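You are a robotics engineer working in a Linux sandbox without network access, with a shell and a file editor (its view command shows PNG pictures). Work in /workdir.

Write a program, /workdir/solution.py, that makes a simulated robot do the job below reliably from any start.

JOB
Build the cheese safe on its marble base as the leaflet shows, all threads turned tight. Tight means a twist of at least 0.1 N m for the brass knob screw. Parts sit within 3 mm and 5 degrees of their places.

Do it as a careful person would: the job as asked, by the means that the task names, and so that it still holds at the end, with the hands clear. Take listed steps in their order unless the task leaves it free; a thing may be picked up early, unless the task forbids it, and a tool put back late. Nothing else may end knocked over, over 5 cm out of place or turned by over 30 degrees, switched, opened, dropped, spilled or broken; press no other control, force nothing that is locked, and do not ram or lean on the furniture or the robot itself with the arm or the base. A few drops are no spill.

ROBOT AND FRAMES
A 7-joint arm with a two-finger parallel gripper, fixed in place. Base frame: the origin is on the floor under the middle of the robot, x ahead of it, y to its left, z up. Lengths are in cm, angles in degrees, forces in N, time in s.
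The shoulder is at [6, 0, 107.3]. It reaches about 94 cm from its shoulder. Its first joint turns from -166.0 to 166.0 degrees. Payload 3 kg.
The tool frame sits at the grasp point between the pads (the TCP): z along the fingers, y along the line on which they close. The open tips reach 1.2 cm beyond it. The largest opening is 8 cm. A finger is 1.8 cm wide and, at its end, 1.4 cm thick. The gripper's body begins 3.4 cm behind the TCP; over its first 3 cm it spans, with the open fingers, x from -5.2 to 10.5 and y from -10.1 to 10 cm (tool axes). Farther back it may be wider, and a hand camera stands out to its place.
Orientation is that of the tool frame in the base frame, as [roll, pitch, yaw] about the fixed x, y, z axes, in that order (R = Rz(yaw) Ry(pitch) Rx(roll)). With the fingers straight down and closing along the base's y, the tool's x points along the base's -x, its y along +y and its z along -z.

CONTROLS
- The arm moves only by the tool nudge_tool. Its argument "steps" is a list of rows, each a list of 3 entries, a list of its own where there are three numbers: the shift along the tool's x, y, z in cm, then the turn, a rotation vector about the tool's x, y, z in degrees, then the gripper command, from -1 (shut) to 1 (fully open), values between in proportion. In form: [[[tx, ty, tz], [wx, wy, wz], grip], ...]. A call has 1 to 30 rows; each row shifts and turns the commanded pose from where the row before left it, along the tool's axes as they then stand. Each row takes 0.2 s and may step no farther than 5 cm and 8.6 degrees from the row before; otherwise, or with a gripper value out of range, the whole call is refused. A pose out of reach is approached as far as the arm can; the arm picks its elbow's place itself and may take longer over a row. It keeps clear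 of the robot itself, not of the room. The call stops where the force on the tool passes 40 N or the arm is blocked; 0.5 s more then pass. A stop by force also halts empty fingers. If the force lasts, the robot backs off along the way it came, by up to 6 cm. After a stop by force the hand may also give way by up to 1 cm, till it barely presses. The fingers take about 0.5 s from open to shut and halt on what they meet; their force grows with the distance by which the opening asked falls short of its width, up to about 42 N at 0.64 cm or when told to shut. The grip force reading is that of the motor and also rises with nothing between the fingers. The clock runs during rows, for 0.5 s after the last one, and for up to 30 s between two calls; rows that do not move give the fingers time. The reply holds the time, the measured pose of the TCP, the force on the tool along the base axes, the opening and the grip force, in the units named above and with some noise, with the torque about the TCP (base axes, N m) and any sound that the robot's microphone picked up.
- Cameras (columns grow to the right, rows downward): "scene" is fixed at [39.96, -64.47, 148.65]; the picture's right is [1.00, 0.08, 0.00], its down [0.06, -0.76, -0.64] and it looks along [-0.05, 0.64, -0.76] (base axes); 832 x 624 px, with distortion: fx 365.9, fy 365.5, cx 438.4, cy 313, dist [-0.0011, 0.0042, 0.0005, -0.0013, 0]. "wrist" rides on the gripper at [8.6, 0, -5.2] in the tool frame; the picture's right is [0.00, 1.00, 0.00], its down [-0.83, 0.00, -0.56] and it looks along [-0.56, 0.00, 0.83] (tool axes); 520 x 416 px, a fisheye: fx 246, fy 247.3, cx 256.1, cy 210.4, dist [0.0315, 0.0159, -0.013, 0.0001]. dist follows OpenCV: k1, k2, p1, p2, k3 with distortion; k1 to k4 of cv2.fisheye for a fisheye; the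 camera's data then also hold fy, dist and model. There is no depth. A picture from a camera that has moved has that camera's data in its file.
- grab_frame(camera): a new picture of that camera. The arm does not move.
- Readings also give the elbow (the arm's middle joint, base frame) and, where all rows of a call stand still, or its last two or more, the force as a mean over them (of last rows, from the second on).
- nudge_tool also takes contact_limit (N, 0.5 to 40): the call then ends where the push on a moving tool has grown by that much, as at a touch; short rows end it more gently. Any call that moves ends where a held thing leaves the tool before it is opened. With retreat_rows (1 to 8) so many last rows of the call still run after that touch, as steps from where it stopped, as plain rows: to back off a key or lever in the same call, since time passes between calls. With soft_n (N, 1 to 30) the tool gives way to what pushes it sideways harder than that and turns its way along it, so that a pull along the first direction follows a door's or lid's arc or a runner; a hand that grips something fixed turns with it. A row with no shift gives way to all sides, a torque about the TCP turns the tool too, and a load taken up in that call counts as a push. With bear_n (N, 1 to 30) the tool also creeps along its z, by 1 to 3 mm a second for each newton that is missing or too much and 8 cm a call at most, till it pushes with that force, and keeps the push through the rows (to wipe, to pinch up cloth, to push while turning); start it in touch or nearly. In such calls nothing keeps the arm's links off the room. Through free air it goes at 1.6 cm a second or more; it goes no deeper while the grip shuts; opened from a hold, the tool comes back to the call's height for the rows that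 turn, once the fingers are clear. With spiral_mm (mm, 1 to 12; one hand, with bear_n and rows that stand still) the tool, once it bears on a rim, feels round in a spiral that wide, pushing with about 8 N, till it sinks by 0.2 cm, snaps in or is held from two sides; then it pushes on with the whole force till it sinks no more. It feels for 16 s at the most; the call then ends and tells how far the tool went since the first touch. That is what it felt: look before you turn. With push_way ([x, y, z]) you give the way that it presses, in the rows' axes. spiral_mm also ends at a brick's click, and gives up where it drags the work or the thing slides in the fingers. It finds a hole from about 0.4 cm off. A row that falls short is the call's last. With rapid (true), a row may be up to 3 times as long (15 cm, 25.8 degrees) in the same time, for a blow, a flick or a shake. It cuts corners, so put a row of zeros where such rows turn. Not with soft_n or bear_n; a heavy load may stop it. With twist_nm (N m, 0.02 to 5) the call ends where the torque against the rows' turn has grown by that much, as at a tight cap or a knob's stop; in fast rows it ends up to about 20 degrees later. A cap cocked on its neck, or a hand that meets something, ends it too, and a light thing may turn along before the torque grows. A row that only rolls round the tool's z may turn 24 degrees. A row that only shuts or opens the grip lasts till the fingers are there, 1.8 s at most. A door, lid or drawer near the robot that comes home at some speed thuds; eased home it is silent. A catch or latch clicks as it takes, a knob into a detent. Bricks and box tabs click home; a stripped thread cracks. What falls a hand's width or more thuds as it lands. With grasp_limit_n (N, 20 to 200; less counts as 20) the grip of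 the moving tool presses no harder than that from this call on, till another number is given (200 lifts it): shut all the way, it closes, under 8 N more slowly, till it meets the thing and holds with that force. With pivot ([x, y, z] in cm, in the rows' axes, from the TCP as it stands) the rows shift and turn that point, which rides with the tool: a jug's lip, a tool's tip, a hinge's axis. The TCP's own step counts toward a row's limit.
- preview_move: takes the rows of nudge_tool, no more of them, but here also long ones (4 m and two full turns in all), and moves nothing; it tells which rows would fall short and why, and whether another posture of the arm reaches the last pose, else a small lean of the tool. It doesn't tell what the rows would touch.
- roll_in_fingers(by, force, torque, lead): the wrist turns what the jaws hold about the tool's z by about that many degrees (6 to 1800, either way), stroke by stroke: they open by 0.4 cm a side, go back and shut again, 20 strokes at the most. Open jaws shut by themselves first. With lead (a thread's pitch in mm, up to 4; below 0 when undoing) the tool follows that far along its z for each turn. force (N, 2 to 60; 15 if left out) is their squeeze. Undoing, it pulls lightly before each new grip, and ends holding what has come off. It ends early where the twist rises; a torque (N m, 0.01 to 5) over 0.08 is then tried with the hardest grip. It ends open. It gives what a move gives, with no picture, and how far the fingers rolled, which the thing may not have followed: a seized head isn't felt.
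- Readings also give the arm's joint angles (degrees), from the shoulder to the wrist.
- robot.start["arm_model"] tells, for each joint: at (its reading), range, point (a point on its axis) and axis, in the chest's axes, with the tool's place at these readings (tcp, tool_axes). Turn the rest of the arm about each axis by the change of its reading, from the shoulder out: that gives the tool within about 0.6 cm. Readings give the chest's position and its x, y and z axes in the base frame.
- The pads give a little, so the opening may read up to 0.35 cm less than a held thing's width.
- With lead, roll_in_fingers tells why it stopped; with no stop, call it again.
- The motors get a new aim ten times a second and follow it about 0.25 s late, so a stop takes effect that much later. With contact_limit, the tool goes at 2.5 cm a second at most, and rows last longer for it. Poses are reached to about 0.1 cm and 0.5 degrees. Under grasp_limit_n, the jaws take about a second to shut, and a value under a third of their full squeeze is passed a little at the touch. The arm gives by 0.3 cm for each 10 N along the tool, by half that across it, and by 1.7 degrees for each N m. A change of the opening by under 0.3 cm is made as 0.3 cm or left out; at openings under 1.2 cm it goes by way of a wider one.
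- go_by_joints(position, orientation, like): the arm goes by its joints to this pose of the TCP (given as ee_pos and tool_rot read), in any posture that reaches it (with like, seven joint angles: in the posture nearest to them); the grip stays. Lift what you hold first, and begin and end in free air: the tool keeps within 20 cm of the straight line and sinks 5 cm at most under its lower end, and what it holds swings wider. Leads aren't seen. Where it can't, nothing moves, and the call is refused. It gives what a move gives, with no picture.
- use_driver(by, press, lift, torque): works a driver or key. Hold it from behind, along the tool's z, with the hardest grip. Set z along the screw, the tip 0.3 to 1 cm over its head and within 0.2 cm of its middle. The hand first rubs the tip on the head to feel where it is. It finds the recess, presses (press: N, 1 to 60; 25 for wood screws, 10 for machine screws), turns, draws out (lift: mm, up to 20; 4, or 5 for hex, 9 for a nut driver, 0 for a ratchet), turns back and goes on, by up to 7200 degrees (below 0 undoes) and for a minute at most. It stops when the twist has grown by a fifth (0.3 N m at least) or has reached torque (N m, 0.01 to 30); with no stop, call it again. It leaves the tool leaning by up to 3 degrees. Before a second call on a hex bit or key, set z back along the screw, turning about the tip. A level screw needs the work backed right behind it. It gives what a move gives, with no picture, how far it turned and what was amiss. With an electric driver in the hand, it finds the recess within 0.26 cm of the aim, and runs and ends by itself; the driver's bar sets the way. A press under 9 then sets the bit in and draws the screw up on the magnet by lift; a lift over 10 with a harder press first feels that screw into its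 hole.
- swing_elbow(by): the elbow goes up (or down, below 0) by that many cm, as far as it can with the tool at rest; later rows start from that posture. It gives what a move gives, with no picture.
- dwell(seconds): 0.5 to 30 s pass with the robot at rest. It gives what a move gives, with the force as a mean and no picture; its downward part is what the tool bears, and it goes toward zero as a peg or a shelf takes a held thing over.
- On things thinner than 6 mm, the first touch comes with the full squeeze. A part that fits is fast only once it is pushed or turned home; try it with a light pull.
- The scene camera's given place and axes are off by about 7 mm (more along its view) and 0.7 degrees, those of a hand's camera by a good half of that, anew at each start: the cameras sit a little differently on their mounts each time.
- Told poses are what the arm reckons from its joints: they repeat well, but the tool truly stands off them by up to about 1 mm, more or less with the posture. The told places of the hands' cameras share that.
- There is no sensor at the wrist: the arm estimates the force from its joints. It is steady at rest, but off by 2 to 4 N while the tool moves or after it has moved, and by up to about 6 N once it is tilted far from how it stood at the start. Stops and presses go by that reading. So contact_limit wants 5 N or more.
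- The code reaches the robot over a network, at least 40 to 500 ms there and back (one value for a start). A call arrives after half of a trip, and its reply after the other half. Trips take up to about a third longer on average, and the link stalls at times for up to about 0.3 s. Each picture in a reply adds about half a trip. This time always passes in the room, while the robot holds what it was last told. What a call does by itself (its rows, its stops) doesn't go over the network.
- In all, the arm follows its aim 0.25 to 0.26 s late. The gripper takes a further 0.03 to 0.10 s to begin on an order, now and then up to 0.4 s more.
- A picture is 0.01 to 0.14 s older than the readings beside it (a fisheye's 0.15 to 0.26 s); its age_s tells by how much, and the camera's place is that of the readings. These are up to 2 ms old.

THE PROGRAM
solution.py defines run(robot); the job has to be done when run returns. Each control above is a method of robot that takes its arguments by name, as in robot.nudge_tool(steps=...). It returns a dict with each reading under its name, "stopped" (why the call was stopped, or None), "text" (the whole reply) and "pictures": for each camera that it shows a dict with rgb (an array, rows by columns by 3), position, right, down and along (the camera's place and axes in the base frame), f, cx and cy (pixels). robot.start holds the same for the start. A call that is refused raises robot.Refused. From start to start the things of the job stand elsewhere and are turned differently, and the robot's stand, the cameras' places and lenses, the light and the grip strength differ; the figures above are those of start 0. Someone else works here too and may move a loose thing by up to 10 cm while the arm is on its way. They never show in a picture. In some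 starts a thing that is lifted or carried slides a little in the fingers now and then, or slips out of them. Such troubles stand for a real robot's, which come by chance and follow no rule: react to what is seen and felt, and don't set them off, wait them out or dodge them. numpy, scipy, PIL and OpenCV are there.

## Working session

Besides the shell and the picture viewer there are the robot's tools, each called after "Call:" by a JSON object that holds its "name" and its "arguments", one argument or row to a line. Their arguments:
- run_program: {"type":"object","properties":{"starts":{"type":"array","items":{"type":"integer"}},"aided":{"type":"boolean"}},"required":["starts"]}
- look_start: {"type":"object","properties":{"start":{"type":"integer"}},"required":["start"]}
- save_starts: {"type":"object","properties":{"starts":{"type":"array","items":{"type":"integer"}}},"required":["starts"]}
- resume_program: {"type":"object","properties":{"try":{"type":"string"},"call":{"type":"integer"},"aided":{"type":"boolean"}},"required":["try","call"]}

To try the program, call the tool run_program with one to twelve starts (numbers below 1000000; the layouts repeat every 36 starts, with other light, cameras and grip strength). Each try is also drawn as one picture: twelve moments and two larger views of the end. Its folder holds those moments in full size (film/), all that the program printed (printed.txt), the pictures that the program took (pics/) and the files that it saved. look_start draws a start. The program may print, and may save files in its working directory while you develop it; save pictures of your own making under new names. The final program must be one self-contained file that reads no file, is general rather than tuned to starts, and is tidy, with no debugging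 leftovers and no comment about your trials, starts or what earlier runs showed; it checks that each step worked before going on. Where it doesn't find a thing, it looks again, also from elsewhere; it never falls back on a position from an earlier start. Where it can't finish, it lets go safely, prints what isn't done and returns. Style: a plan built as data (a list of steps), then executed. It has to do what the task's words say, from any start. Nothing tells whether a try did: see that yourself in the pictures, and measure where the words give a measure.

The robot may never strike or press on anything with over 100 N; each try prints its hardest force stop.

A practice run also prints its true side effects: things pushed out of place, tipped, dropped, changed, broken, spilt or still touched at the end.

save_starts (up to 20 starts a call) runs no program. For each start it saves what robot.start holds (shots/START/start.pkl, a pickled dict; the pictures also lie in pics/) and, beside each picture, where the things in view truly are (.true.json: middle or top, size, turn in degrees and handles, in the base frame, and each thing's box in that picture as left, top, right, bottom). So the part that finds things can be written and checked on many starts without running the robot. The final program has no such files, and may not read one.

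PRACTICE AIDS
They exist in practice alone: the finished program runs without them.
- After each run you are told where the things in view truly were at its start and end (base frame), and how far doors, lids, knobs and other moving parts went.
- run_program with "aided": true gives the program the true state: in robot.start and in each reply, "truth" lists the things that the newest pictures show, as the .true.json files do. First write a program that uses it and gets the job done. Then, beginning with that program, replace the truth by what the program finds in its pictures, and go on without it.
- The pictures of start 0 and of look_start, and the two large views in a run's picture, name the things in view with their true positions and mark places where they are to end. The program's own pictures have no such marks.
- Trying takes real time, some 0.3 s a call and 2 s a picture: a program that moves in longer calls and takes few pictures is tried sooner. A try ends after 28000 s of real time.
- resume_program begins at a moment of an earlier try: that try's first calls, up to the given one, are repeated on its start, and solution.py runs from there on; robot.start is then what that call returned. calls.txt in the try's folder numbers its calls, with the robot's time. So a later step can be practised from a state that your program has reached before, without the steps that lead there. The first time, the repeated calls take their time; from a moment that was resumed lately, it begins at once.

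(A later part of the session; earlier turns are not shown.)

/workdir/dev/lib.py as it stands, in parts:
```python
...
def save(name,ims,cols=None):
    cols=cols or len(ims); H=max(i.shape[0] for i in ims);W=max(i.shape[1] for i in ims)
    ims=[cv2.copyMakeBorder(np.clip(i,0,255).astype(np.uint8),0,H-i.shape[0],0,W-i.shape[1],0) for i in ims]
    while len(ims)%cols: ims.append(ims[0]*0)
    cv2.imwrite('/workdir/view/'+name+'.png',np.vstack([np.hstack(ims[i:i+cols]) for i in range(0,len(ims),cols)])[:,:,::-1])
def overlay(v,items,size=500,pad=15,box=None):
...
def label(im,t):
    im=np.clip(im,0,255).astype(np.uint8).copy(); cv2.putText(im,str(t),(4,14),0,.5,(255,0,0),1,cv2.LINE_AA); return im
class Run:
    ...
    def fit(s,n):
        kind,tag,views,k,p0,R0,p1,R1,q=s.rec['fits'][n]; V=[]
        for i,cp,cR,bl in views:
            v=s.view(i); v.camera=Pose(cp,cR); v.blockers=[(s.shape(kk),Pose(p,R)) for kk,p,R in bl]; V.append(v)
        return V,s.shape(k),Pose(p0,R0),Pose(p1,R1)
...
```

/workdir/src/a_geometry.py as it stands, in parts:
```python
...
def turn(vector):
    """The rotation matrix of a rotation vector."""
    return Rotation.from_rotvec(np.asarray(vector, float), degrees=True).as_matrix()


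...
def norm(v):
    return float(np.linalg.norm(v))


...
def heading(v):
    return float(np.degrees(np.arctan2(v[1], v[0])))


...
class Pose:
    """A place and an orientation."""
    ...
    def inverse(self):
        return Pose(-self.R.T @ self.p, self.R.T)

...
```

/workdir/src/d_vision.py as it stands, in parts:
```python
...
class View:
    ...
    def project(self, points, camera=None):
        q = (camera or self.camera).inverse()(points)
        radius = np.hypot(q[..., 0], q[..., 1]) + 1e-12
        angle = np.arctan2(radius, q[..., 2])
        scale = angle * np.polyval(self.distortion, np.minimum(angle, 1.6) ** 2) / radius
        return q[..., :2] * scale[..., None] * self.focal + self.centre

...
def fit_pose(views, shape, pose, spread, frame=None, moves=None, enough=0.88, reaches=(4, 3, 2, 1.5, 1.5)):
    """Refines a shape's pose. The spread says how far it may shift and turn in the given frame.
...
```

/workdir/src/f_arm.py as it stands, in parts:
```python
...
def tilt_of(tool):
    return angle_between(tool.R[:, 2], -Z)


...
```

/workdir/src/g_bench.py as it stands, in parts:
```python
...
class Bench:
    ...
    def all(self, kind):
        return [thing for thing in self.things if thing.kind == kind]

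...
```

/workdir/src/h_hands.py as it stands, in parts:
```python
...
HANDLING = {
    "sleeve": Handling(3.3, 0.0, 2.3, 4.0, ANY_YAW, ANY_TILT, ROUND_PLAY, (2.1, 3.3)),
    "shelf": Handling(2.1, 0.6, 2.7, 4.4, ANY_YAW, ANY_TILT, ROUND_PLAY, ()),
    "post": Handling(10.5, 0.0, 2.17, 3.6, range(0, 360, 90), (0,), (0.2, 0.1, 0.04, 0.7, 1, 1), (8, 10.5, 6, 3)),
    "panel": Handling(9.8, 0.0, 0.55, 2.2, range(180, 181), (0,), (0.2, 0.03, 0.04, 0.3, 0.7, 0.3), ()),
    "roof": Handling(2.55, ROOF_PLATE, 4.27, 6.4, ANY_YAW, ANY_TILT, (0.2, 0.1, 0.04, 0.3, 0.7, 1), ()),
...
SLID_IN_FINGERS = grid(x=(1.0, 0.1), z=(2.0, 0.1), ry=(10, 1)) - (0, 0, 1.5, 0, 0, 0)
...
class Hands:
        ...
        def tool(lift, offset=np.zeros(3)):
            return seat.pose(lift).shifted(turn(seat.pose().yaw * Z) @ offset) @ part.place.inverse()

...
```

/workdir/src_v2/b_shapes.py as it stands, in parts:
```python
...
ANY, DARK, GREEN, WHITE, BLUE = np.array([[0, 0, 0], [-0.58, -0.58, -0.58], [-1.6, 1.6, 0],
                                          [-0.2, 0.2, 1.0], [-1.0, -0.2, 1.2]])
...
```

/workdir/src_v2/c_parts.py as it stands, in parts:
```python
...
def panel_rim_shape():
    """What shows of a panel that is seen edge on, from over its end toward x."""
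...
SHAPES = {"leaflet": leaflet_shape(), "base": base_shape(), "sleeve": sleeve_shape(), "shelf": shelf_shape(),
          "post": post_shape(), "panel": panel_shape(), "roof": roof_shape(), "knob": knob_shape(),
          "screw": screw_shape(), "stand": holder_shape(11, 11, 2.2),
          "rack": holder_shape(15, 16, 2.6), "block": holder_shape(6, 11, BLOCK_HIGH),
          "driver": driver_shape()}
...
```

```bash
cd /workdir; sed -n '/STEP slide in panel 2/,$p' runs/063_start41/trace.txt | grep -v "^   view" | cut -c1-210 | awk '/fit .* fallen/{next} {print}' | head -60
```

```text
STEP slide in panel 2 call 218 cpu 53
grasp panel yaw 180.0 tilt 0.0 (0.98, 0.0, 0.0) [0.  0.  9.8] to base 0.0
  . 219 615.5 [42.27, 50.95, 93.55] [-179.9, -0.1, -140.2] [3.15, -0.05, 0.98]  4.2 
  . 220 620.9 [62.72, 34.1, 98.76] [179.8, -0.1, 134.3] [1.87, 0.24, 2.15]  4.2 
   fit 102  rack [62] q1.00 n110 [-0.03  0.01  0.    0.    0.    0.07] | [64.15 35.5  74.05] 134.29 T [-0.05 -0.    0.05] -180 tilt 0
  . 222 627.2 [62.75, 34.12, 89.24] [179.8, -0.1, 134.4] [1.56, 1.09, 1.68]  4.2 
   fit 103  rack [63] q0.99 n105 [ 0.03 -0.01 -0.02  0.    0.   -0.06] | [64.17 35.49 74.02] 134.23 T [-0.03 -0.01  0.02] -180 tilt 0
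   fit 104  panel [62, 63] q0.94 n171 [-0.02  0.01 -0.    0.01 -0.01  0.01] | [62.72 34.11 74.84] 134.25 T [0.02 0.01 0.09] -180 tilt 0
  . 224 630.3 [62.75, 34.13, 89.24] [179.8, -0.1, 134.4] [1.54, 1.09, 1.71]  2.2 
  . 225 632.2 [62.75, 34.13, 89.24] [179.8, -0.1, 134.4] [1.56, 1.11, 1.7]  2.2 
  . 226 635.8 [62.77, 34.1, 84.71] [179.8, -0.1, 134.4] [2.6, 0.25, 1.68]  2.2 
  . 227 637.6 [62.77, 34.1, 84.72] [179.8, -0.1, 134.3] [2.57, 0.23, 1.73]  0.49 
width panel 0.49
  . 228 639.8 [62.74, 34.09, 87.33] [179.8, -0.1, 134.4] [2.8, 0.5, 1.7]  0.0 stopped in row 6: the held thing left the tool; the commanded pose is now the measured one
TROUBLE slide in panel 2 it slipped out of the fingers
  . 229 641.5 [62.75, 34.09, 87.31] [179.8, -0.1, 134.4] [2.71, 0.37, 1.78]  0.0 
  . 230 644.2 [62.75, 34.08, 89.83] [179.8, -0.1, 134.3] [2.25, -0.03, 0.78]  0.0 
SNAP slide in panel 2#13 call 230
  . 231 647.5 [62.74, 34.07, 98.78] [179.8, -0.1, 134.3] [2.37, 1.46, -0.05]  0.0 
  . 232 649.6 [62.74, 34.07, 98.78] [179.8, -0.1, 134.3] [2.37, 1.48, -0.11]  7.94 
  . 233 654.6 [62.77, 34.04, 98.81] [180.0, -0.1, -149.2] [1.34, -0.33, 1.34]  7.94 
   fit 105  panel [64] q0.32 n78 [-0.02 -0.04 -0.07  0.    0.    0.  ] | [62.72 34.06 74.77] 134.23 T [-0.18 -0.14 -0.08] -180 tilt 3
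   fit 106  rack [64] q0.77 n88 [-0.06 -0.01  0.    0.    0.    0.12] | [64.11 35.47 74.05] 134.36 T [-0.09 -0.03  0.05] -180 tilt 0
   fit 107  panel [64] q0.35 n78 [-0.01 -0.01 -0.02  0.    0.    0.  ] | [62.67 34.07 74.82] 134.36 T [-0.23 -0.13 -0.03] -180 tilt 3
  . 235 657.3 [62.77, 34.04, 98.81] [180.0, -0.2, -149.2] [1.3, -0.27, 1.37]  7.94 
  . 236 664.4 [64.82, 36.26, 98.78] [179.8, 0.0, 45.2] [0.0, -1.3, 0.4]  7.94 
  . 237 666.3 [64.81, 36.26, 98.75] [179.8, 0.0, 45.7] [0.43, -1.83, 0.57]  7.94 
  . 239 671.9 [65.4, 32.54, 98.79] [-179.8, 0.2, -28.8] [3.07, 1.1, 1.03]  7.94 
  . 241 677.5 [62.02, 31.24, 98.76] [-179.9, 0.2, -104.0] [1.7, 0.13, 2.69]  7.94 
  . 243 683.0 [59.69, 34.11, 98.79] [-180.0, 0.1, -179.1] [2.97, 0.86, 1.75]  7.94 
  . 245 688.8 [61.86, 37.05, 98.74] [-179.9, 0.0, 106.2] [0.61, -0.14, 2.05]  7.94 
TRACE panel [62.75 34.14 74.34]
TRUTH panel []
guess panel (0.27, 0.36) 432 [62.84 34.24 79.85] 3.44 (0.1, 0.17, 0.36) (90.0, 130.0, 3.0)
guess panel (0.27, 0.34) 431 [62.84 34.24 79.83] 3.44 (0.1, 0.34, 0.34) (90.0, 3.0, 3.0)
guess panel (0.23, 0.28) 557 [61.47 32.89 80.59] 33.51 (0.12, 0.28, 0.27) (90.0, 34.0, 33.0)
guess panel (0.22, 0.19) 319 [63.8  38.69 76.96] 90.01 (0.19, 0.1, 0.1) (90.0, 179.0, 91.0)
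  . 247 711.1 [60.35, 35.94, 91.76] [179.7, 0.1, 146.0] [2.89, -0.86, 2.65]  7.94 
  . 249 717.8 [62.1, 31.38, 94.76] [-179.9, 0.1, -104.1] [0.64, 0.63, 3.33]  7.94 
  . 251 724.8 [65.84, 34.58, 91.77] [179.8, 0.0, 5.6] [1.84, -0.04, 0.49]  7.94 
guess panel (0.23, 0.29) 435 [62.86 34.25 79.74] 3.31 (0.1, 0.06, 0.1, 0.29) (90.0, 31.0, 26.0, 3.0)
guess panel (0.19, 0.08) 380 [64.63 35.6  80.59] 109.29 (0.1, 0.09, 0.08) (90.0, 70.0, 109.0)
TRUTH panel []
  . 253 741.7 [60.76, 35.89, 91.76] [180.0, 0.0, 160.0] [3.0, -0.6, 1.3]  7.94 
  . 254 744.4 [60.32, 35.94, 91.77] [179.9, 0.0, 145.9] [1.93, 1.45, 2.46]  7.94 
  . 256 751.1 [62.15, 31.36, 94.76] [-179.7, 0.0, -104.0] [1.49, 0.39, 0.97]  7.94 
  . 258 758.0 [65.82, 34.59, 91.77] [179.8, -0.1, 5.9] [1.35, 0.72, 1.59]  7.94 
guess panel (0.24, 0.3) 435 [62.86 34.26 79.76] 3.37 (0.12, 0.12, 0.29, 0.3) (90.0, 120.0, 40.0, 3.0)
guess panel (0.23, 0.08) 408 [63.86 35.27 79.86] 21.25 (0.13, 0.11, 0.08) (90.0, 126.0, 21.0)
TRUTH panel []
  . 260 775.0 [59.42, 34.72, 93.17] [180.0, 0.2, 159.5] [1.0, 0.4, 1.5]  7.94 
  . 261 777.7 [59.01, 34.65, 93.14] [180.0, 0.2, 145.9] [0.87, -0.58, 1.37]  7.94 
  . 263 784.5 [60.73, 30.01, 94.76] [-179.8, 0.1, -104.5] [1.31, -0.53, 1.77]  7.94 
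  . 265 791.1 [64.5, 33.25, 93.1] [179.9, 0.2, 5.7] [0.22, 0.06, 1.04]  7.94 
guess panel (0.23, 0.24) 583 [61.48 32.87 80.53] 33.61 (0.16, 0.08, 0.18, 0.24) (90.0, 39.0, 24.0, 34.0)
guess panel (0.23, 0.18) 566 [61.39 32.81 80.44] 29.24 (0.16, 0.18, 0.06) (90.0, 29.0, 124.0)
TRUTH panel []
  . 267 809.1 [61.32, 40.01, 93.53] [180.0, 0.1, 156.5] [1.5, 0.2, 2.1]  7.94 
  . 268 811.7 [61.28, 40.26, 93.54] [180.0, 0.0, 149.0] [1.47, 0.17, 3.22]  7.94 
  . 270 818.2 [63.22, 35.78, 93.54] [-179.7, -0.2, -101.1] [0.6, 0.58, 0.36]  7.94 
```

```bash
cd /workdir && sed -n '/STEP check the posts/,/TRACE/p' runs/063_start49/trace.txt | grep -v "^   view\|^  \. " | sed 's/  */ /g' | cut -c1-190 | awk '/fit .* fallen/{next} /fit .* base/{next} {print}' | head -60; cat dev/lib.py | head -70
```

```text
STEP check the posts call 183 cpu 48
 fit 89 post [53, 54, 55] q0.91 n417 [-0. -0. -0. 0.07 -0.05 0.4 ] | [62.09 50.15 74.8 ] 131.4 T [-0.01 -0.06 0. ] -1 tilt 0
 fit 90 post [53, 54, 55] q0.89 n424 [ 0. 0. -0. -0.05 0.18 -0.33] | [51.53 40.97 74.81] 40.68 T [-0.05 -0.03 0.01] -0 tilt 0
 fit 91 post [53, 54, 55] q0.90 n460 [ 0. -0. 0. 0.1 0.07 -0.24] | [52.91 60.71 74.81] -139.24 T [0.02 0. 0.01] -0 tilt 0
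 fit 92 post [53, 54, 55] q0.88 n453 [-0. 0. 0. -0.02 -0.01 0.25] | [42.34 51.53 74.81] -48.74 T [ 0.04 -0.07 0.01] 0 tilt 0
grooves 0
grooves 0
grooves 0
grooves 0
STEP slide in panel 1 call 190 cpu 49
grasp panel yaw 180.0 tilt 0.0 (1.0, 0.0, 0.0) [0. 0. 9.8] to base 0.0
 fit 93 rack [56] q0.99 n101 [0. 0.01 0.01 0. 0. 0.07] | [67.24 37.37 74.01] 137.59 T [-0.06 -0.03 0.01] -179 tilt 0
 fit 94 rack [57] q0.86 n94 [ 0.02 -0.02 0. 0. 0. -0.06] | [67.26 37.35 74.01] 137.53 T [-0.04 -0.05 0.01] -179 tilt 0
 fit 95 panel [56, 57] q0.72 n174 [ 0.01 -0.01 0. -0.04 0.04 -0.02] | [63.22 32.92 74.81] 137.51 T [ 0.02 -0.08 0.06] -179 tilt 0
width panel 0.53
 fit 97 held panel [58] q0.66 n76 [-0.04 -0.06 -0.02 -0.23 0.13 0.05] | [47.63 56.12 89.75] -139.15 T [ 0.04 -0.06 -0. ] 180 tilt 0
 fit 98 held panel [59] q0.70 n76 [-0.17 -0.19 0.18 -0.64 0.59 0.16] | [47.5 56.08 87.44] -139.0 T [-0.13 -0.14 0.19] -180 tilt 0
down panel [0. 0. 0.] 1.7 6.73
 fit 100 held panel [60] q0.53 n66 [-0.11 -0.13 -1.25 -3.87 4.39 0.13] | [47.58 56.08 86.12] -138.85 T [-1.05 -1.01 -1.55] -180 tilt 24
down panel [0. 0. 0.] 0.4 4.88
 fit 102 held panel [61] q0.50 n66 [-0.17 -0.15 -0.01 -0.43 0.45 0.03] | [47.56 55.99 87.11] -139.27 T [-1.41 -1.37 -2.14] -179 tilt 38
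down panel [0. 0.1 0. ] 0.4 4.04
 fit 104 held panel [62] q0.41 n66 [-0.17 -0.14 -0.01 -0.68 0.81 -0.03] | [47.61 55.92 87.17] -139.26 T [-1.9 -1.81 -2.68] -179 tilt 48
down panel [ 0. -0.1 0. ] 0.4 4.68
 fit 106 held panel [63] q0.47 n64 [-0.07 -0.07 -0.42 -1.19 1.4 0.06] | [47.45 56.24 86.72] -139.19 T [-1.9 -1.77 -3.33] -179 tilt 52
down panel [0.1 0. 0. ] -0.0 3.14
 fit 108 held panel [64] q0.58 n67 [-0.12 -0.1 0.19 2.52 -2.92 0.01] | [47.59 56.02 87.4 ] -139.22 T [-2.24 -1.99 -3.26] -179 tilt 54
down panel [-0.1 0. 0. ] 0.2 5.04
 fit 110 held panel [65] q0.48 n63 [-0.29 -0.26 -0.16 -3.8 4.53 0.05] | [47.4 56.06 87.1 ] -139.46 T [-2.3 -2.08 -3.18] -179 tilt 50
down panel [0.1 0.1 0. ] -0.0 3.36
 fit 112 held panel [66] q0.56 n63 [-0.12 -0.09 -0.01 -0.38 0.49 -0.07] | [47.53 55.9 87.37] -139.02 T [-2.12 -1.96 -3.48] -179 tilt 56
down panel [-0.1 -0.1 0. ] -0.0 3.57
 fit 114 held panel [67] q0.51 n63 [-0.25 -0.22 -0.13 -1.05 1.26 0.07] | [47.48 56.03 87.11] -139.42 T [-2.21 -1.99 -3.64] -179 tilt 57
down panel [ 0.1 -0.1 0. ] -0.0 4.11
 fit 116 held panel [68] q0.49 n63 [-0.24 -0.21 -0.02 -0.8 0.94 0.04] | [47.33 56.17 87.32] -139.02 T [-2.3 -2.09 -3.83] -179 tilt 59
down panel [-0.1 0.1 0. ] -0.0 3.51
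 fit 118 held panel [69] q0.55 n64 [-0.29 -0.23 0.04 1.62 -1.79 -0.05] | [47.62 55.99 87.24] -139.1 T [-2.64 -2.46 -3.81] -179 tilt 60
down panel [0. 0.2 0. ] 0.1 4.7
 fit 120 held panel [70] q0.34 n64 [-0.23 -0.2 0.1 -0.65 0.76 0. ] | [47.67 55.84 87.28] -139.07 T [-2.96 -2.69 -3.57] -179 tilt 57
down panel [ 0. -0.2 0. ] 0.1 6.05
 fit 122 held panel [71] q0.44 n64 [-0.27 -0.24 0.2 -0.62 0.74 0.04] | [47.39 56.15 87.33] -139.43 T [-2.95 -2.7 -3.42] -179 tilt 58
down panel [0.2 0. 0. ] 0.1 4.8
 fit 124 held panel [72] q0.53 n64 [-0.06 -0.05 0. -0.19 0.26 0.03] | [47.53 56.03 87.14] -138.95 T [-2.84 -2.55 -3.61] -179 tilt 57
down panel [-0.2 0. 0. ] 0.1 4.73
TROUBLE slide in panel 1 the panel does not go in
SNAP slide in panel 1#12 call 277
 fit 127 held panel [73] q0.39 n67 [-0.59 -0.5 0.5 -0.76 0.9 0.01] | [47.16 55.69 90.28] -139.42 T [-3.27 -2.95 -3.17] -179 tilt 58
 fit 128 held panel [74] q0.58 n64 [-0.2 -0.17 0.01 -0.7 0.78 0.03] | [47.58 55.96 87.28] -139.41 T [-2.96 -2.68 -3.67] -179 tilt 58
down panel [0. 0. 0.] 0.1 5.21
 fit 130 held panel [75] q0.58 n65 [-0.35 -0.31 0.04 -3.34 3.84 0.02] | [47.45 55.91 87.3 ] -139.37 T [-2.94 -2.62 -3.77] -179 tilt 59
down panel [0. 0. 0.] -0.0 3.99
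 fit 132 held panel [76] q0.49 n65 [-0.13 -0.1 -0. -0.32 0.44 -0.05] | [47.59 55.93 87.17] -139.17 T [-2.68 -2.45 -4.08] -179 tilt 64
down panel [0.05 0.13 0. ] -0.0 3.68
 fit 134 held panel [77] q0.40 n65 [-0.12 -0.11 -0. -0.37 0.44 0.02] | [47.68 55.86 87.23] -139.14 T [-2.79 -2.5 -4.02] -179 tilt 64
down panel [-0.05 -0.13 0. ] -0.0 3.82
 fit 136 held panel [78] q0.48 n65 [-0.2 -0.17 0. -0.6 0.71 0.01] | [47.42 56.09 87.23] -139.47 T [-2.81 -2.57 -4.12] -178 tilt 64
down panel [ 0.13 -0.05 0. ] -0.0 3.87
 fit 138 held panel [79] q0.49 n65 [-0.07 -0.08 -0. -0.27 0.21 0.04] | [47.51 56.04 87.2 ] -138.94 T [-2.88 -2.56 -4.15] -179 tilt 66
down panel [-0.13 0.05 0. ] -0.0 4.86
 fit 140 held panel [80] q0.55 n66 [-0.25 -0.23 0.11 1.4 -1.77 0.01] | [47.54 55.98 87.38] -139.41 T [-3.3 -2.93 -4.07] -179 tilt 66
import glob,pickle,sys
dbg=dbg_guess=dbg_truth=dbg_fit=dbg_reply=dbg_step=lambda *a:None
for _f in sorted(glob.glob('/workdir/src/*.py')): exec(compile(open(_f).read(),_f,'exec'))
def tool_of(o): return Pose(o['ee_pos'],Rotation.from_euler('xyz',o['tool_rot'],degrees=True).as_matrix())
def save(name,ims,cols=None):
    cols=cols or len(ims); H=max(i.shape[0] for i in ims);W=max(i.shape[1] for i in ims)
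    ims=[cv2.copyMakeBorder(np.clip(i,0,255).astype(np.uint8),0,H-i.shape[0],0,W-i.shape[1],0) for i in ims]
    while len(ims)%cols: ims.append(ims[0]*0)
    cv2.imwrite('/workdir/view/'+name+'.png',np.vstack([np.hstack(ims[i:i+cols]) for i in range(0,len(ims),cols)])[:,:,::-1])
def overlay(v,items,size=500,pad=15,box=None):
    S=[v.sight(s,p) for s,p in items]; uv=np.vstack([s[1] for s in S]+[np.zeros((0,2))])
    if box is None:
        if len(uv)==0: box=(0,0,520)
        else:
            lo,hi=uv.min(0)-pad,uv.max(0)+pad; w=(hi-lo).max(); c=(lo+hi)/2; box=(c[0]-w/2,c[1]-w/2,w)
    k=size/box[2]; M=np.array([[k,0,-box[0]*k],[0,k,-box[1]*k]])
    im=np.clip(cv2.warpAffine(v.image,M,(size,size),flags=cv2.INTER_CUBIC),0,255).astype(np.uint8).copy()
    for _,u,n,c in S:
        if len(u)==0: continue
        d,st=v.match(u,n,c,1.5)
        for p,dd,s in zip(u,d,st):
            q=(M@np.r_[p,1]*16).astype(int); cv2.circle(im,tuple(int(a) for a in q),22,(0,255,255) if abs(dd)<.8 and s>2.5 else (255,0,0),-1,cv2.LINE_AA,4)
    return im
def rect(v,pose,half,res,step=None):
    g=np.arange(-half,half+1e-9,res); P=pose(g[None,:,None]*X-g[:,None,None]*Y)
    im=np.clip(v.sample(v.project(P),v.image),0,255).astype(np.uint8).copy(); n=len(g)
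    if step:
        for a in np.arange(-np.floor(half/step)*step,half,step):
            i=int(round((a+half)/res)); ov=im.copy(); cv2.line(ov,(i,0),(i,n),(255,0,0),1); cv2.line(ov,(0,i),(n,i),(255,0,0),1); w=.25 if abs(a)>1e-6 else .6; im=cv2.addWeighted(im,1-w,ov,w,0)
    return im
np.set_printoptions(suppress=True,precision=3,linewidth=150)
def S(p,s=1,sy=None): return Pose(p,np.diag([s,s if sy is None else sy,1]))
def views_of(run):
    out=[]; p=pickle.load(open('/workdir/shots/0/start.pkl','rb'))['pictures']['wrist']
    for tag,im,tp,tR,w,mp,mR in pickle.load(open(glob.glob(f'/workdir/runs/{run}*/views.pkl')[0],'rb')):
        v=View(dict(p,rgb=im),Pose(tp,tR),w,Pose(mp,mR)); v.tag=tag; out.append(v)
    return out
def label(im,t):
    im=np.clip(im,0,255).astype(np.uint8).copy(); cv2.putText(im,str(t),(4,14),0,.5,(255,0,0),1,cv2.LINE_AA); return im
class Run:
    def __init__(s,name):
        s.dir=glob.glob(f'/workdir/runs/{name}')[0]; s.rec=pickle.load(open(s.dir+'/rec.pkl','rb')); s.pics=sorted(glob.glob(s.dir+'/pics/*_wrist.png'),key=lambda f:int(f.split('/')[-1].split('_')[0]))
    def shape(s,k):
        sh=Shape(); r,sh.walls,sh.solids=s.rec['shapes'][k]; sh.rows=r.astype(float); return sh
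    def view(s,i,mount=None):
        m=s.rec['views'][i]; im=cv2.imread(s.pics[len(s.pics)-len(s.rec['views'])+i])[:,:,::-1]
        v=View(dict(rgb=im,f=m['f'][0],fy=m['f'][1],cx=m['c'][0],cy=m['c'][1],dist=m['dist'][::-1][1:]),Pose(*m['tool']),m['width'],mount or Pose(*s.rec['steps'][-1]['mount'])); v.truth=m['truth']; v.index=i; return v
    def fit(s,n):
        kind,tag,views,k,p0,R0,p1,R1,q=s.rec['fits'][n]; V=[]
        for i,cp,cR,bl in views:
            v=s.view(i); v.camera=Pose(cp,cR); v.blockers=[(s.shape(kk),Pose(p,R)) for kk,p,R in bl]; V.append(v)
        return V,s.shape(k),Pose(p0,R0),Pose(p1,R1)
    def show(s,n,size=450,**k):
        V,sh,_,p=s.fit(n); return label(overlay(V[0],[(sh,p)],size,**k),f"{s.dir[14:]} fit{n} q{s.rec['fits'][n][-1]:.2f}")
class FakeArm:
    pose=aim=Pose([40,30,100],DOWN); width=opening=8.0
def table_of(R,st):
    if isinstance(st['table'][2],tuple): return Pose(*st['table'][2])
    import json,os
    f='/workdir/dev/tables.pkl'; T=pickle.load(open(f,'rb')) if os.path.exists(f) else {}; s=int(R.dir.split('start')[-1])%36
    if s not in T:
        R=Run(sorted(d for d in glob.glob(f'/workdir/runs/02[5-9]_start{s}') if len(glob.glob(d+'/pics/*_wrist.png'))>25)[0].split('/')[-1]); arm=FakeArm(); arm.mount=Pose(*st['mount']); b=Bench(arm); b.table_z,b.table_tint=st['table'][:2]
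        b.find_table(b.chart([R.view(i) for i in range(13)])); T[s]=(b.table.p,b.table.R); pickle.dump(T,open(f,'wb'))
    return Pose(*T[s])
def world(run,name):
    """A Hands object with the world model of a run at a step"""
    R=Run(run); st=[s for s in R.rec['steps'] if s['name'].startswith(name)][-1]; arm=FakeArm(); arm.mount=Pose(*st['mount']); b=Bench(arm); b.table_z,b.table_tint=st['table'][:2]; b.table=table_of(R,st)
    b.things=[Thing(k,Pose(*p)) for k,p,_ in st['things']]
    for t,(_,_,c) in zip(b.things,st['things']): t.carrier=None if c is None else arm if c<0 else b.things[c]
    for t,(l,f,c,h) in zip(b.things,st.get('extra',[])):
```

```bash
cd /workdir && cat > dev/t_held.py <<'EOF'
"""held panel fits vs truth"""
exec(open('/workdir/dev/lib.py').read())
import os
def cases(pattern,kind='panel'):
    for d in sorted(glob.glob('/workdir/runs/'+pattern)):
        if not os.path.exists(d+'/rec.pkl'): continue
        R=Run(d.split('/')[-1])
        for n,f in enumerate(R.rec['fits']):
            if f[0]==kind and f[1]=='held':
                T=[t for t in R.rec['views'][f[2][0][0]]['truth'] if kind in t['name'] and 'holder' not in t['name']]
                if not T: continue
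                p0=Pose(f[4],f[5]); mid=p0(SHAPES[kind].middle); t=min(T,key=lambda t:norm(t['centre']-mid))
                if norm(t['centre']-mid)<7: yield R,n,t
def err(p,t): return p.R.T@(p(SHAPES['panel'].middle)-t['centre'])
if __name__=='__main__':
    rows=[]
    for pat in ('057*','058*','061*','063*'):
        for R,n,t in cases(pat):
            f=R.rec['fits'][n]; p0,p1=Pose(f[4],f[5]),Pose(f[6],f[7]); e0,e1=err(p0,t),err(p1,t)
            rows.append((R.dir[14:],n,f[8],*e0[[0,2]],*e1[[0,2]],p0.lean,p1.lean,t['tilt'],tilt_of(Pose(*R.rec['views'][f[2][0][0]]['tool']))))
    A=np.array([r[2:] for r in rows]); ok=A[:,-1]<12; still=ok&(np.abs(A[:,1:3]).max(1)<.15)&(np.abs(A[:,5]-A[:,7])<1.3)
    print(len(A),'still',still.sum(),'prior sd',A[still,1:3].std(0),A[still,1:3].mean(0),'post sd',A[still,3:5].std(0),A[still,3:5].mean(0))
    for r,o,s in zip(rows,ok,still):
        if o and (not s or max(map(abs,r[5:7]))>.15) and not(r[0]=='063_start49' and r[1]>103) and not (r[0]=='058_start28' and r[1]>300): print(r[0],r[1],'q%.2f prior %.2f %.2f post %.2f %.2f lean %.1f %.1f true %d'%r[2:10])
EOF
python3 dev/t_held.py
```

```text
294 still 191 prior sd [0.055 0.046] [-0.024  0.017] post sd [0.066 0.086] [-0.031  0.022]
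057_start23 152 q0.96 prior 0.06 -0.06 post -0.03 -0.15 lean 0.1 0.2 true 0
057_start23 176 q0.78 prior 0.07 -0.03 post -0.31 0.28 lean 0.1 5.1 true 0
057_start23 177 q0.88 prior -0.28 0.28 post 0.04 -0.11 lean 0.0 5.0 true 5
057_start26 202 q0.98 prior 0.13 -0.53 post -0.13 -0.06 lean 0.1 5.0 true 5
057_start26 203 q0.90 prior -0.15 -0.04 post -0.13 -0.06 lean 0.2 0.1 true 1
057_start27 110 q0.99 prior -0.12 0.60 post -0.04 0.07 lean 0.2 0.2 true 0
057_start31 237 q0.97 prior -0.16 0.03 post -0.09 0.00 lean 0.1 0.4 true 0
057_start31 249 q0.92 prior -0.12 0.06 post -0.00 0.06 lean 0.4 1.9 true 2
057_start31 255 q0.93 prior -0.19 0.01 post -0.07 -0.00 lean 0.5 1.8 true 2
057_start31 261 q0.90 prior -0.25 0.12 post -0.07 0.10 lean 0.6 1.9 true 2
057_start31 263 q0.96 prior -0.07 -0.01 post 0.02 0.01 lean 0.4 2.6 true 2
058_start28 209 q0.75 prior 0.00 0.25 post 0.08 0.24 lean 0.0 0.2 true 0
058_start28 266 q0.67 prior -1.29 0.08 post 0.42 -0.01 lean 0.1 10.1 true 167
058_start28 267 q0.79 prior 0.46 -0.08 post -0.37 -0.23 lean 0.1 2.2 true 177
058_start28 283 q0.36 prior -1.60 -2.04 post -0.69 -1.20 lean 1.2 10.3 true 160
058_start28 289 q0.31 prior -1.61 -2.05 post -0.18 -1.11 lean 1.3 10.3 true 160
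058_start32 167 q0.97 prior 0.16 -0.57 post -0.05 -0.07 lean 0.3 0.6 true 0
058_start32 182 q0.78 prior -0.08 -0.03 post -0.30 0.29 lean 0.2 5.1 true 1
058_start32 183 q0.82 prior -0.31 0.33 post -0.33 0.31 lean 0.2 0.2 true 5
058_start35 174 q1.00 prior -0.02 -0.23 post -0.24 -0.28 lean 0.2 5.2 true 6
058_start35 175 q1.00 prior -0.20 -0.29 post -0.18 -0.29 lean 0.1 0.1 true 1
061_start36 376 q0.99 prior -0.04 0.52 post -0.04 -0.01 lean 0.4 0.3 true 1
061_start39 371 q0.78 prior 0.04 -0.10 post -0.07 -0.29 lean 0.2 0.2 true 0
061_start39 372 q0.70 prior -0.13 -0.25 post -0.09 -0.23 lean 0.1 0.2 true 0
061_start39 387 q0.86 prior -0.02 0.01 post -0.10 -0.17 lean 0.1 0.1 true 0
061_start39 388 q0.77 prior -0.11 -0.21 post -0.26 0.25 lean 0.1 5.1 true 0
061_start39 395 q0.89 prior -0.12 0.60 post -0.13 -0.00 lean 0.0 0.1 true 0
061_start40 553 q0.96 prior -0.16 0.06 post -0.09 0.08 lean 0.1 0.1 true 0
061_start40 578 q0.90 prior -0.18 0.04 post -0.15 0.06 lean 0.2 0.2 true 0
061_start47 380 q0.88 prior 0.08 0.57 post 0.07 0.15 lean 0.1 0.1 true 0
061_start47 397 q0.84 prior 0.08 0.05 post 0.15 0.22 lean 0.2 0.4 true 0
061_start55 99 q0.77 prior -0.09 -0.02 post -0.20 0.45 lean 0.2 5.1 true 0
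061_start55 101 q0.94 prior -0.17 0.38 post -0.09 -0.09 lean 0.0 5.5 true 5
061_start65 109 q0.74 prior 0.01 0.12 post -0.33 0.48 lean 0.2 5.1 true 1
061_start65 110 q0.71 prior -0.37 0.38 post -0.36 0.38 lean 0.2 0.2 true 5
063_start44 333 q0.82 prior 0.01 0.00 post -0.09 -0.39 lean 0.1 1.1 true 0
063_start46 290 q0.79 prior 0.15 0.70 post -0.00 0.10 lean 0.2 0.6 true 0
063_start46 423 q0.83 prior 0.15 -0.50 post 0.06 0.36 lean 0.2 7.1 true 6
063_start46 424 q0.88 prior 0.07 0.32 post 0.08 0.31 lean 0.2 0.2 true 1
063_start46 438 q0.84 prior -0.00 0.40 post 0.03 -0.02 lean 0.3 0.7 true 0
063_start49 98 q0.70 prior 0.02 0.01 post 0.20 0.18 lean 0.3 1.2 true 0
063_start49 100 q0.53 prior 1.79 -0.27 post 1.29 -1.69 lean 0.2 5.7 true 24
063_start49 102 q0.50 prior 1.79 -2.13 post 1.94 -2.16 lean 0.0 0.6 true 38
```

```bash
cd /workdir && cat > /tmp/v1.py <<'EOF'
exec(open('/workdir/dev/lib.py').read())
ims=[]
for run,n in (('063_start49',98),('061_start55',99),('061_start65',109),('061_start39',388)):
    R=Run(run); V,sh,p0,p1=R.fit(n); v=V[0]
    uv=v.project(p0([(6.45,0,0),(6.45,0,9.9),(-6.45,0,9.9)])); print(run,uv.round(0).tolist())
    c=uv.mean(0)
    ims.append(label(overlay(v,[(sh,p0)],330,box=(c[0]-150,c[1]-165,330)),run[4:]))
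    for k in range(3):
        ims.append(np.vstack([np.hstack([overlay(v,it,165,box=(uv[k][0]-16,uv[k][1]-16,32)) for it in row]) for row in (([],[(sh,p0)]),([],[(sh,p1)]))]))
save('t',ims,4)
EOF
python3 /tmp/v1.py
```

```text
063_start49 [[263.0, 97.0], [276.0, 158.0], [264.0, 364.0]]
061_start55 [[253.0, 97.0], [249.0, 165.0], [254.0, 384.0]]
061_start65 [[254.0, 92.0], [253.0, 154.0], [253.0, 380.0]]
061_start39 [[251.0, 103.0], [245.0, 178.0], [252.0, 372.0]]
```

View /workdir/view/t.png

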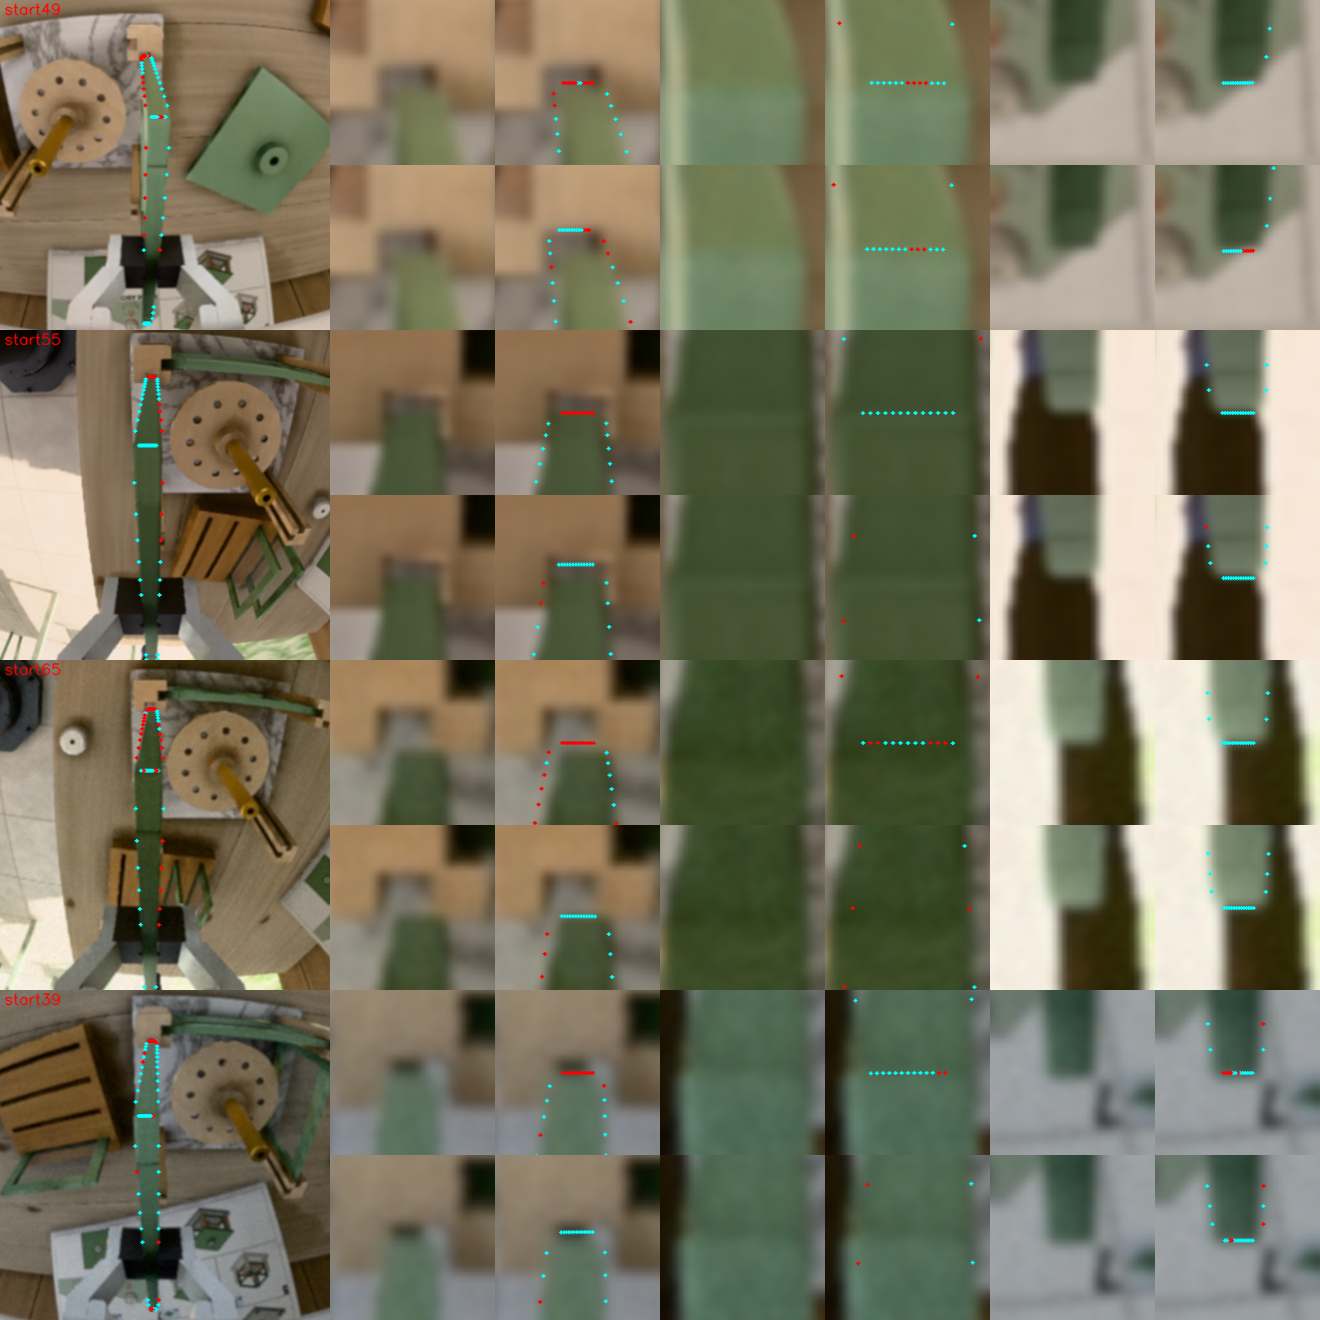

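```bash
cd /workdir && cat > dev/t_held2.py <<'EOF'
exec(open('/workdir/dev/t_held.py').read().split("if __name__")[0])
C=[]
for pat in ('057*','058*','061*','063*'):
    for R,n,t in cases(pat):
        V,sh,p0,p1=R.fit(n); v=V[0]
        if tilt_of(v.tool)<12 and not(R.dir.endswith('063_start49') and n>112) and not(R.dir.endswith('058_start28') and n>290): C.append((R.dir[14:],n,v,p0,t))
def rim(g):
    s=panel_rim_shape(); m=(s.rows[:,9:]==GREEN).all(1); s.rows[m,9:]=g; return s
def trial(name,fn,show=False):
    E=[];bad=[]
    for run,n,v,p0,t in C:
        grasp=p0.inverse()@v.tool; cloud=SHAPES['panel'].cloud
        level=Pose(p0(np.clip(grasp.p,cloud.min(0)+.2,cloud.max(0)-.2)),turn((heading(v.tool.R[:,1])-90)*Z))
        overlap=max(p0(cloud)[:,2].max()-v.tool.p[2]+1.5,0)
        fit=fn(v,p0,level,overlap); p=fit.pose if fit.quality>.45 else p0; e=err(p,t); tt=min(t['tilt'],180-t['tilt']); E.append([e[0],e[2],p.lean-tt])
        if abs(e[0])>.2 or abs(e[2])>.25 or abs(p.lean-tt)>1.5: bad.append(f"{run[2:3]+run[-3:]}#{n} q{fit.quality:.2f} {e[0]:.2f} {e[2]:.2f} {p.lean:.0f}/{tt}")
    E=np.array(E); print(name,'median abs',np.median(np.abs(E),0),'p90',np.percentile(np.abs(E),90,0),'bad',len(bad),'of',len(E))
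    if show: print('   ','; '.join(bad))
play=HANDLING['panel'].play
def old(sh): return lambda v,p,l,o: fit_pose([v],sh,p,play,l,SLID_IN_FINGERS[SLID_IN_FINGERS[:,2]>-o])
if __name__=='__main__':
    for g in (GREEN,(-1.3,2,-.7),(-1,2,-1),(-1.5,3,-1.5)): trial(str(g),old(rim(g)),True)
EOF
time python3 dev/t_held2.py
```

```text
[-1.6  1.6  0. ] median abs [0.047 0.05  0.301] p90 [0.143 0.234 0.891] bad 24 of 229
    7t23#176 q0.78 -0.31 0.28 5/0; 8t28#266 q0.67 0.42 -0.01 10/13; 8t28#267 q0.79 -0.37 -0.23 2/3; 8t28#283 q0.36 -1.60 -2.04 1/20; 8t28#289 q0.31 -1.61 -2.05 1/20; 8t32#182 q0.78 -0.30 0.29 5/1; 8t32#183 q0.82 -0.33 0.31 0/5; 8t35#174 q1.00 -0.24 -0.28 5/6; 8t35#175 q1.00 -0.18 -0.29 0/1; 1t39#371 q0.78 -0.07 -0.29 0/0; 1t39#388 q0.77 -0.26 0.25 5/0; 1t55#99 q0.77 -0.20 0.45 5/0; 1t65#109 q0.74 -0.33 0.48 5/1; 1t65#110 q0.71 -0.36 0.38 0/5; 3t44#333 q0.82 -0.09 -0.39 1/0; 3t46#423 q0.83 0.06 0.36 7/6; 3t46#424 q0.88 0.08 0.31 0/1; 3t49#100 q0.53 1.29 -1.69 6/24; 3t49#102 q0.50 1.94 -2.16 1/38; 3t49#104 q0.41 2.48 -2.69 0/48; 3t49#106 q0.47 2.47 -3.42 2/52; 3t49#108 q0.58 3.20 -3.06 4/54; 3t49#110 q0.48 2.74 -3.50 6/50; 3t49#112 q0.56 2.84 -3.51 1/56
(-1.3, 2, -0.7) median abs [0.051 0.042 0.256] p90 [0.132 0.133 0.753] bad 21 of 229
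    7t23#176 q0.79 -0.31 0.28 5/0; 8t28#266 q0.61 0.23 -0.09 10/13; 8t28#267 q0.79 0.74 0.03 0/3; 8t28#283 q0.35 -1.60 -2.04 1/20; 8t28#289 q0.31 -1.61 -2.05 1/20; 8t32#167 q0.86 -0.11 -0.27 1/0; 8t33#374 q0.81 -0.23 -0.03 2/0; 8t35#174 q1.00 -0.24 -0.28 5/6; 8t35#175 q1.00 -0.19 -0.28 0/1; 1t39#371 q0.86 -0.06 -0.28 0/0; 1t65#110 q0.71 -0.38 0.37 0/5; 3t44#324 q0.82 -0.27 0.35 5/0; 3t46#423 q0.93 -0.21 -0.13 5/6; 3t46#424 q0.90 0.08 0.31 0/1; 3t49#100 q0.32 1.79 -0.27 0/24; 3t49#102 q0.50 1.74 -2.59 1/38; 3t49#104 q0.42 2.48 -2.69 0/48; 3t49#106 q0.29 2.64 -2.92 0/52; 3t49#108 q0.53 2.58 -3.49 1/54; 3t49#110 q0.49 2.69 -3.50 7/50; 3t49#112 q0.37 2.79 -3.48 0/56
(-1, 2, -1) median abs [0.057 0.04  0.253] p90 [0.149 0.203 0.802] bad 25 of 229
    7t23#176 q0.79 -0.31 0.28 5/0; 7t23#184 q0.73 -0.03 -0.65 1/0; 8t28#266 q0.61 0.23 -0.09 10/13; 8t28#283 q0.31 -1.60 -2.04 1/20; 8t28#289 q0.31 -1.61 -2.05 1/20; 8t32#167 q0.72 -0.17 -0.46 1/0; 8t32#182 q0.77 -0.32 0.30 5/1; 8t33#374 q0.80 -0.24 -0.03 2/0; 8t35#174 q1.00 -0.24 -0.28 5/6; 8t35#175 q1.00 -0.19 -0.28 0/1; 1t39#371 q0.94 -0.06 -0.28 0/0; 1t47#381 q0.83 -0.30 0.34 6/0; 1t55#101 q0.83 -0.15 -0.27 5/5; 1t65#109 q0.74 -0.34 0.46 5/1; 1t65#110 q0.69 -0.39 0.36 0/5; 3t44#324 q0.82 -0.27 0.35 5/0; 3t46#423 q0.97 -0.21 -0.13 5/6; 3t46#424 q0.93 0.08 0.31 0/1; 3t49#100 q0.31 1.79 -0.27 0/24; 3t49#102 q0.26 1.79 -2.13 0/38; 3t49#104 q0.23 2.48 -2.69 0/48; 3t49#106 q0.28 2.64 -2.92 0/52; 3t49#108 q0.27 2.50 -3.45 0/54; 3t49#110 q0.29 3.20 -3.01 0/50; 3t49#112 q0.30 2.79 -3.48 0/56
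(-1.5, 3, -1.5) median abs [0.058 0.042 0.252] p90 [0.145 0.168 0.767] bad 22 of 229
    7t23#176 q0.79 -0.31 0.28 5/0; 8t28#266 q0.61 0.22 -0.09 10/13; 8t28#283 q0.38 -1.60 -2.04 1/20; 8t28#289 q0.31 -1.61 -2.05 1/20; 8t32#167 q0.82 -0.11 -0.27 1/0; 8t33#374 q0.79 -0.24 -0.04 2/0; 8t35#174 q1.00 -0.24 -0.28 5/6; 8t35#175 q1.00 -0.19 -0.28 0/1; 1t39#371 q0.92 -0.06 -0.28 0/0; 1t47#381 q0.83 -0.30 0.35 6/0; 1t55#101 q0.83 -0.14 -0.27 5/5; 1t65#109 q0.74 -0.34 0.46 5/1; 1t65#126 q0.90 -0.13 -0.57 1/0; 3t46#423 q0.98 -0.21 -0.13 5/6; 3t46#424 q0.93 0.08 0.31 0/1; 3t49#100 q0.32 1.79 -0.27 0/24; 3t49#102 q0.26 1.79 -2.13 0/38; 3t49#104 q0.23 2.48 -2.69 0/48; 3t49#106 q0.26 2.64 -2.92 0/52; 3t49#108 q0.27 2.50 -3.45 0/54; 3t49#110 q0.30 3.20 -3.01 0/50; 3t49#112 q0.35 2.79 -3.48 0/56
real	1m3.930s
user	1m3.435s
sys	0m0.452s
```

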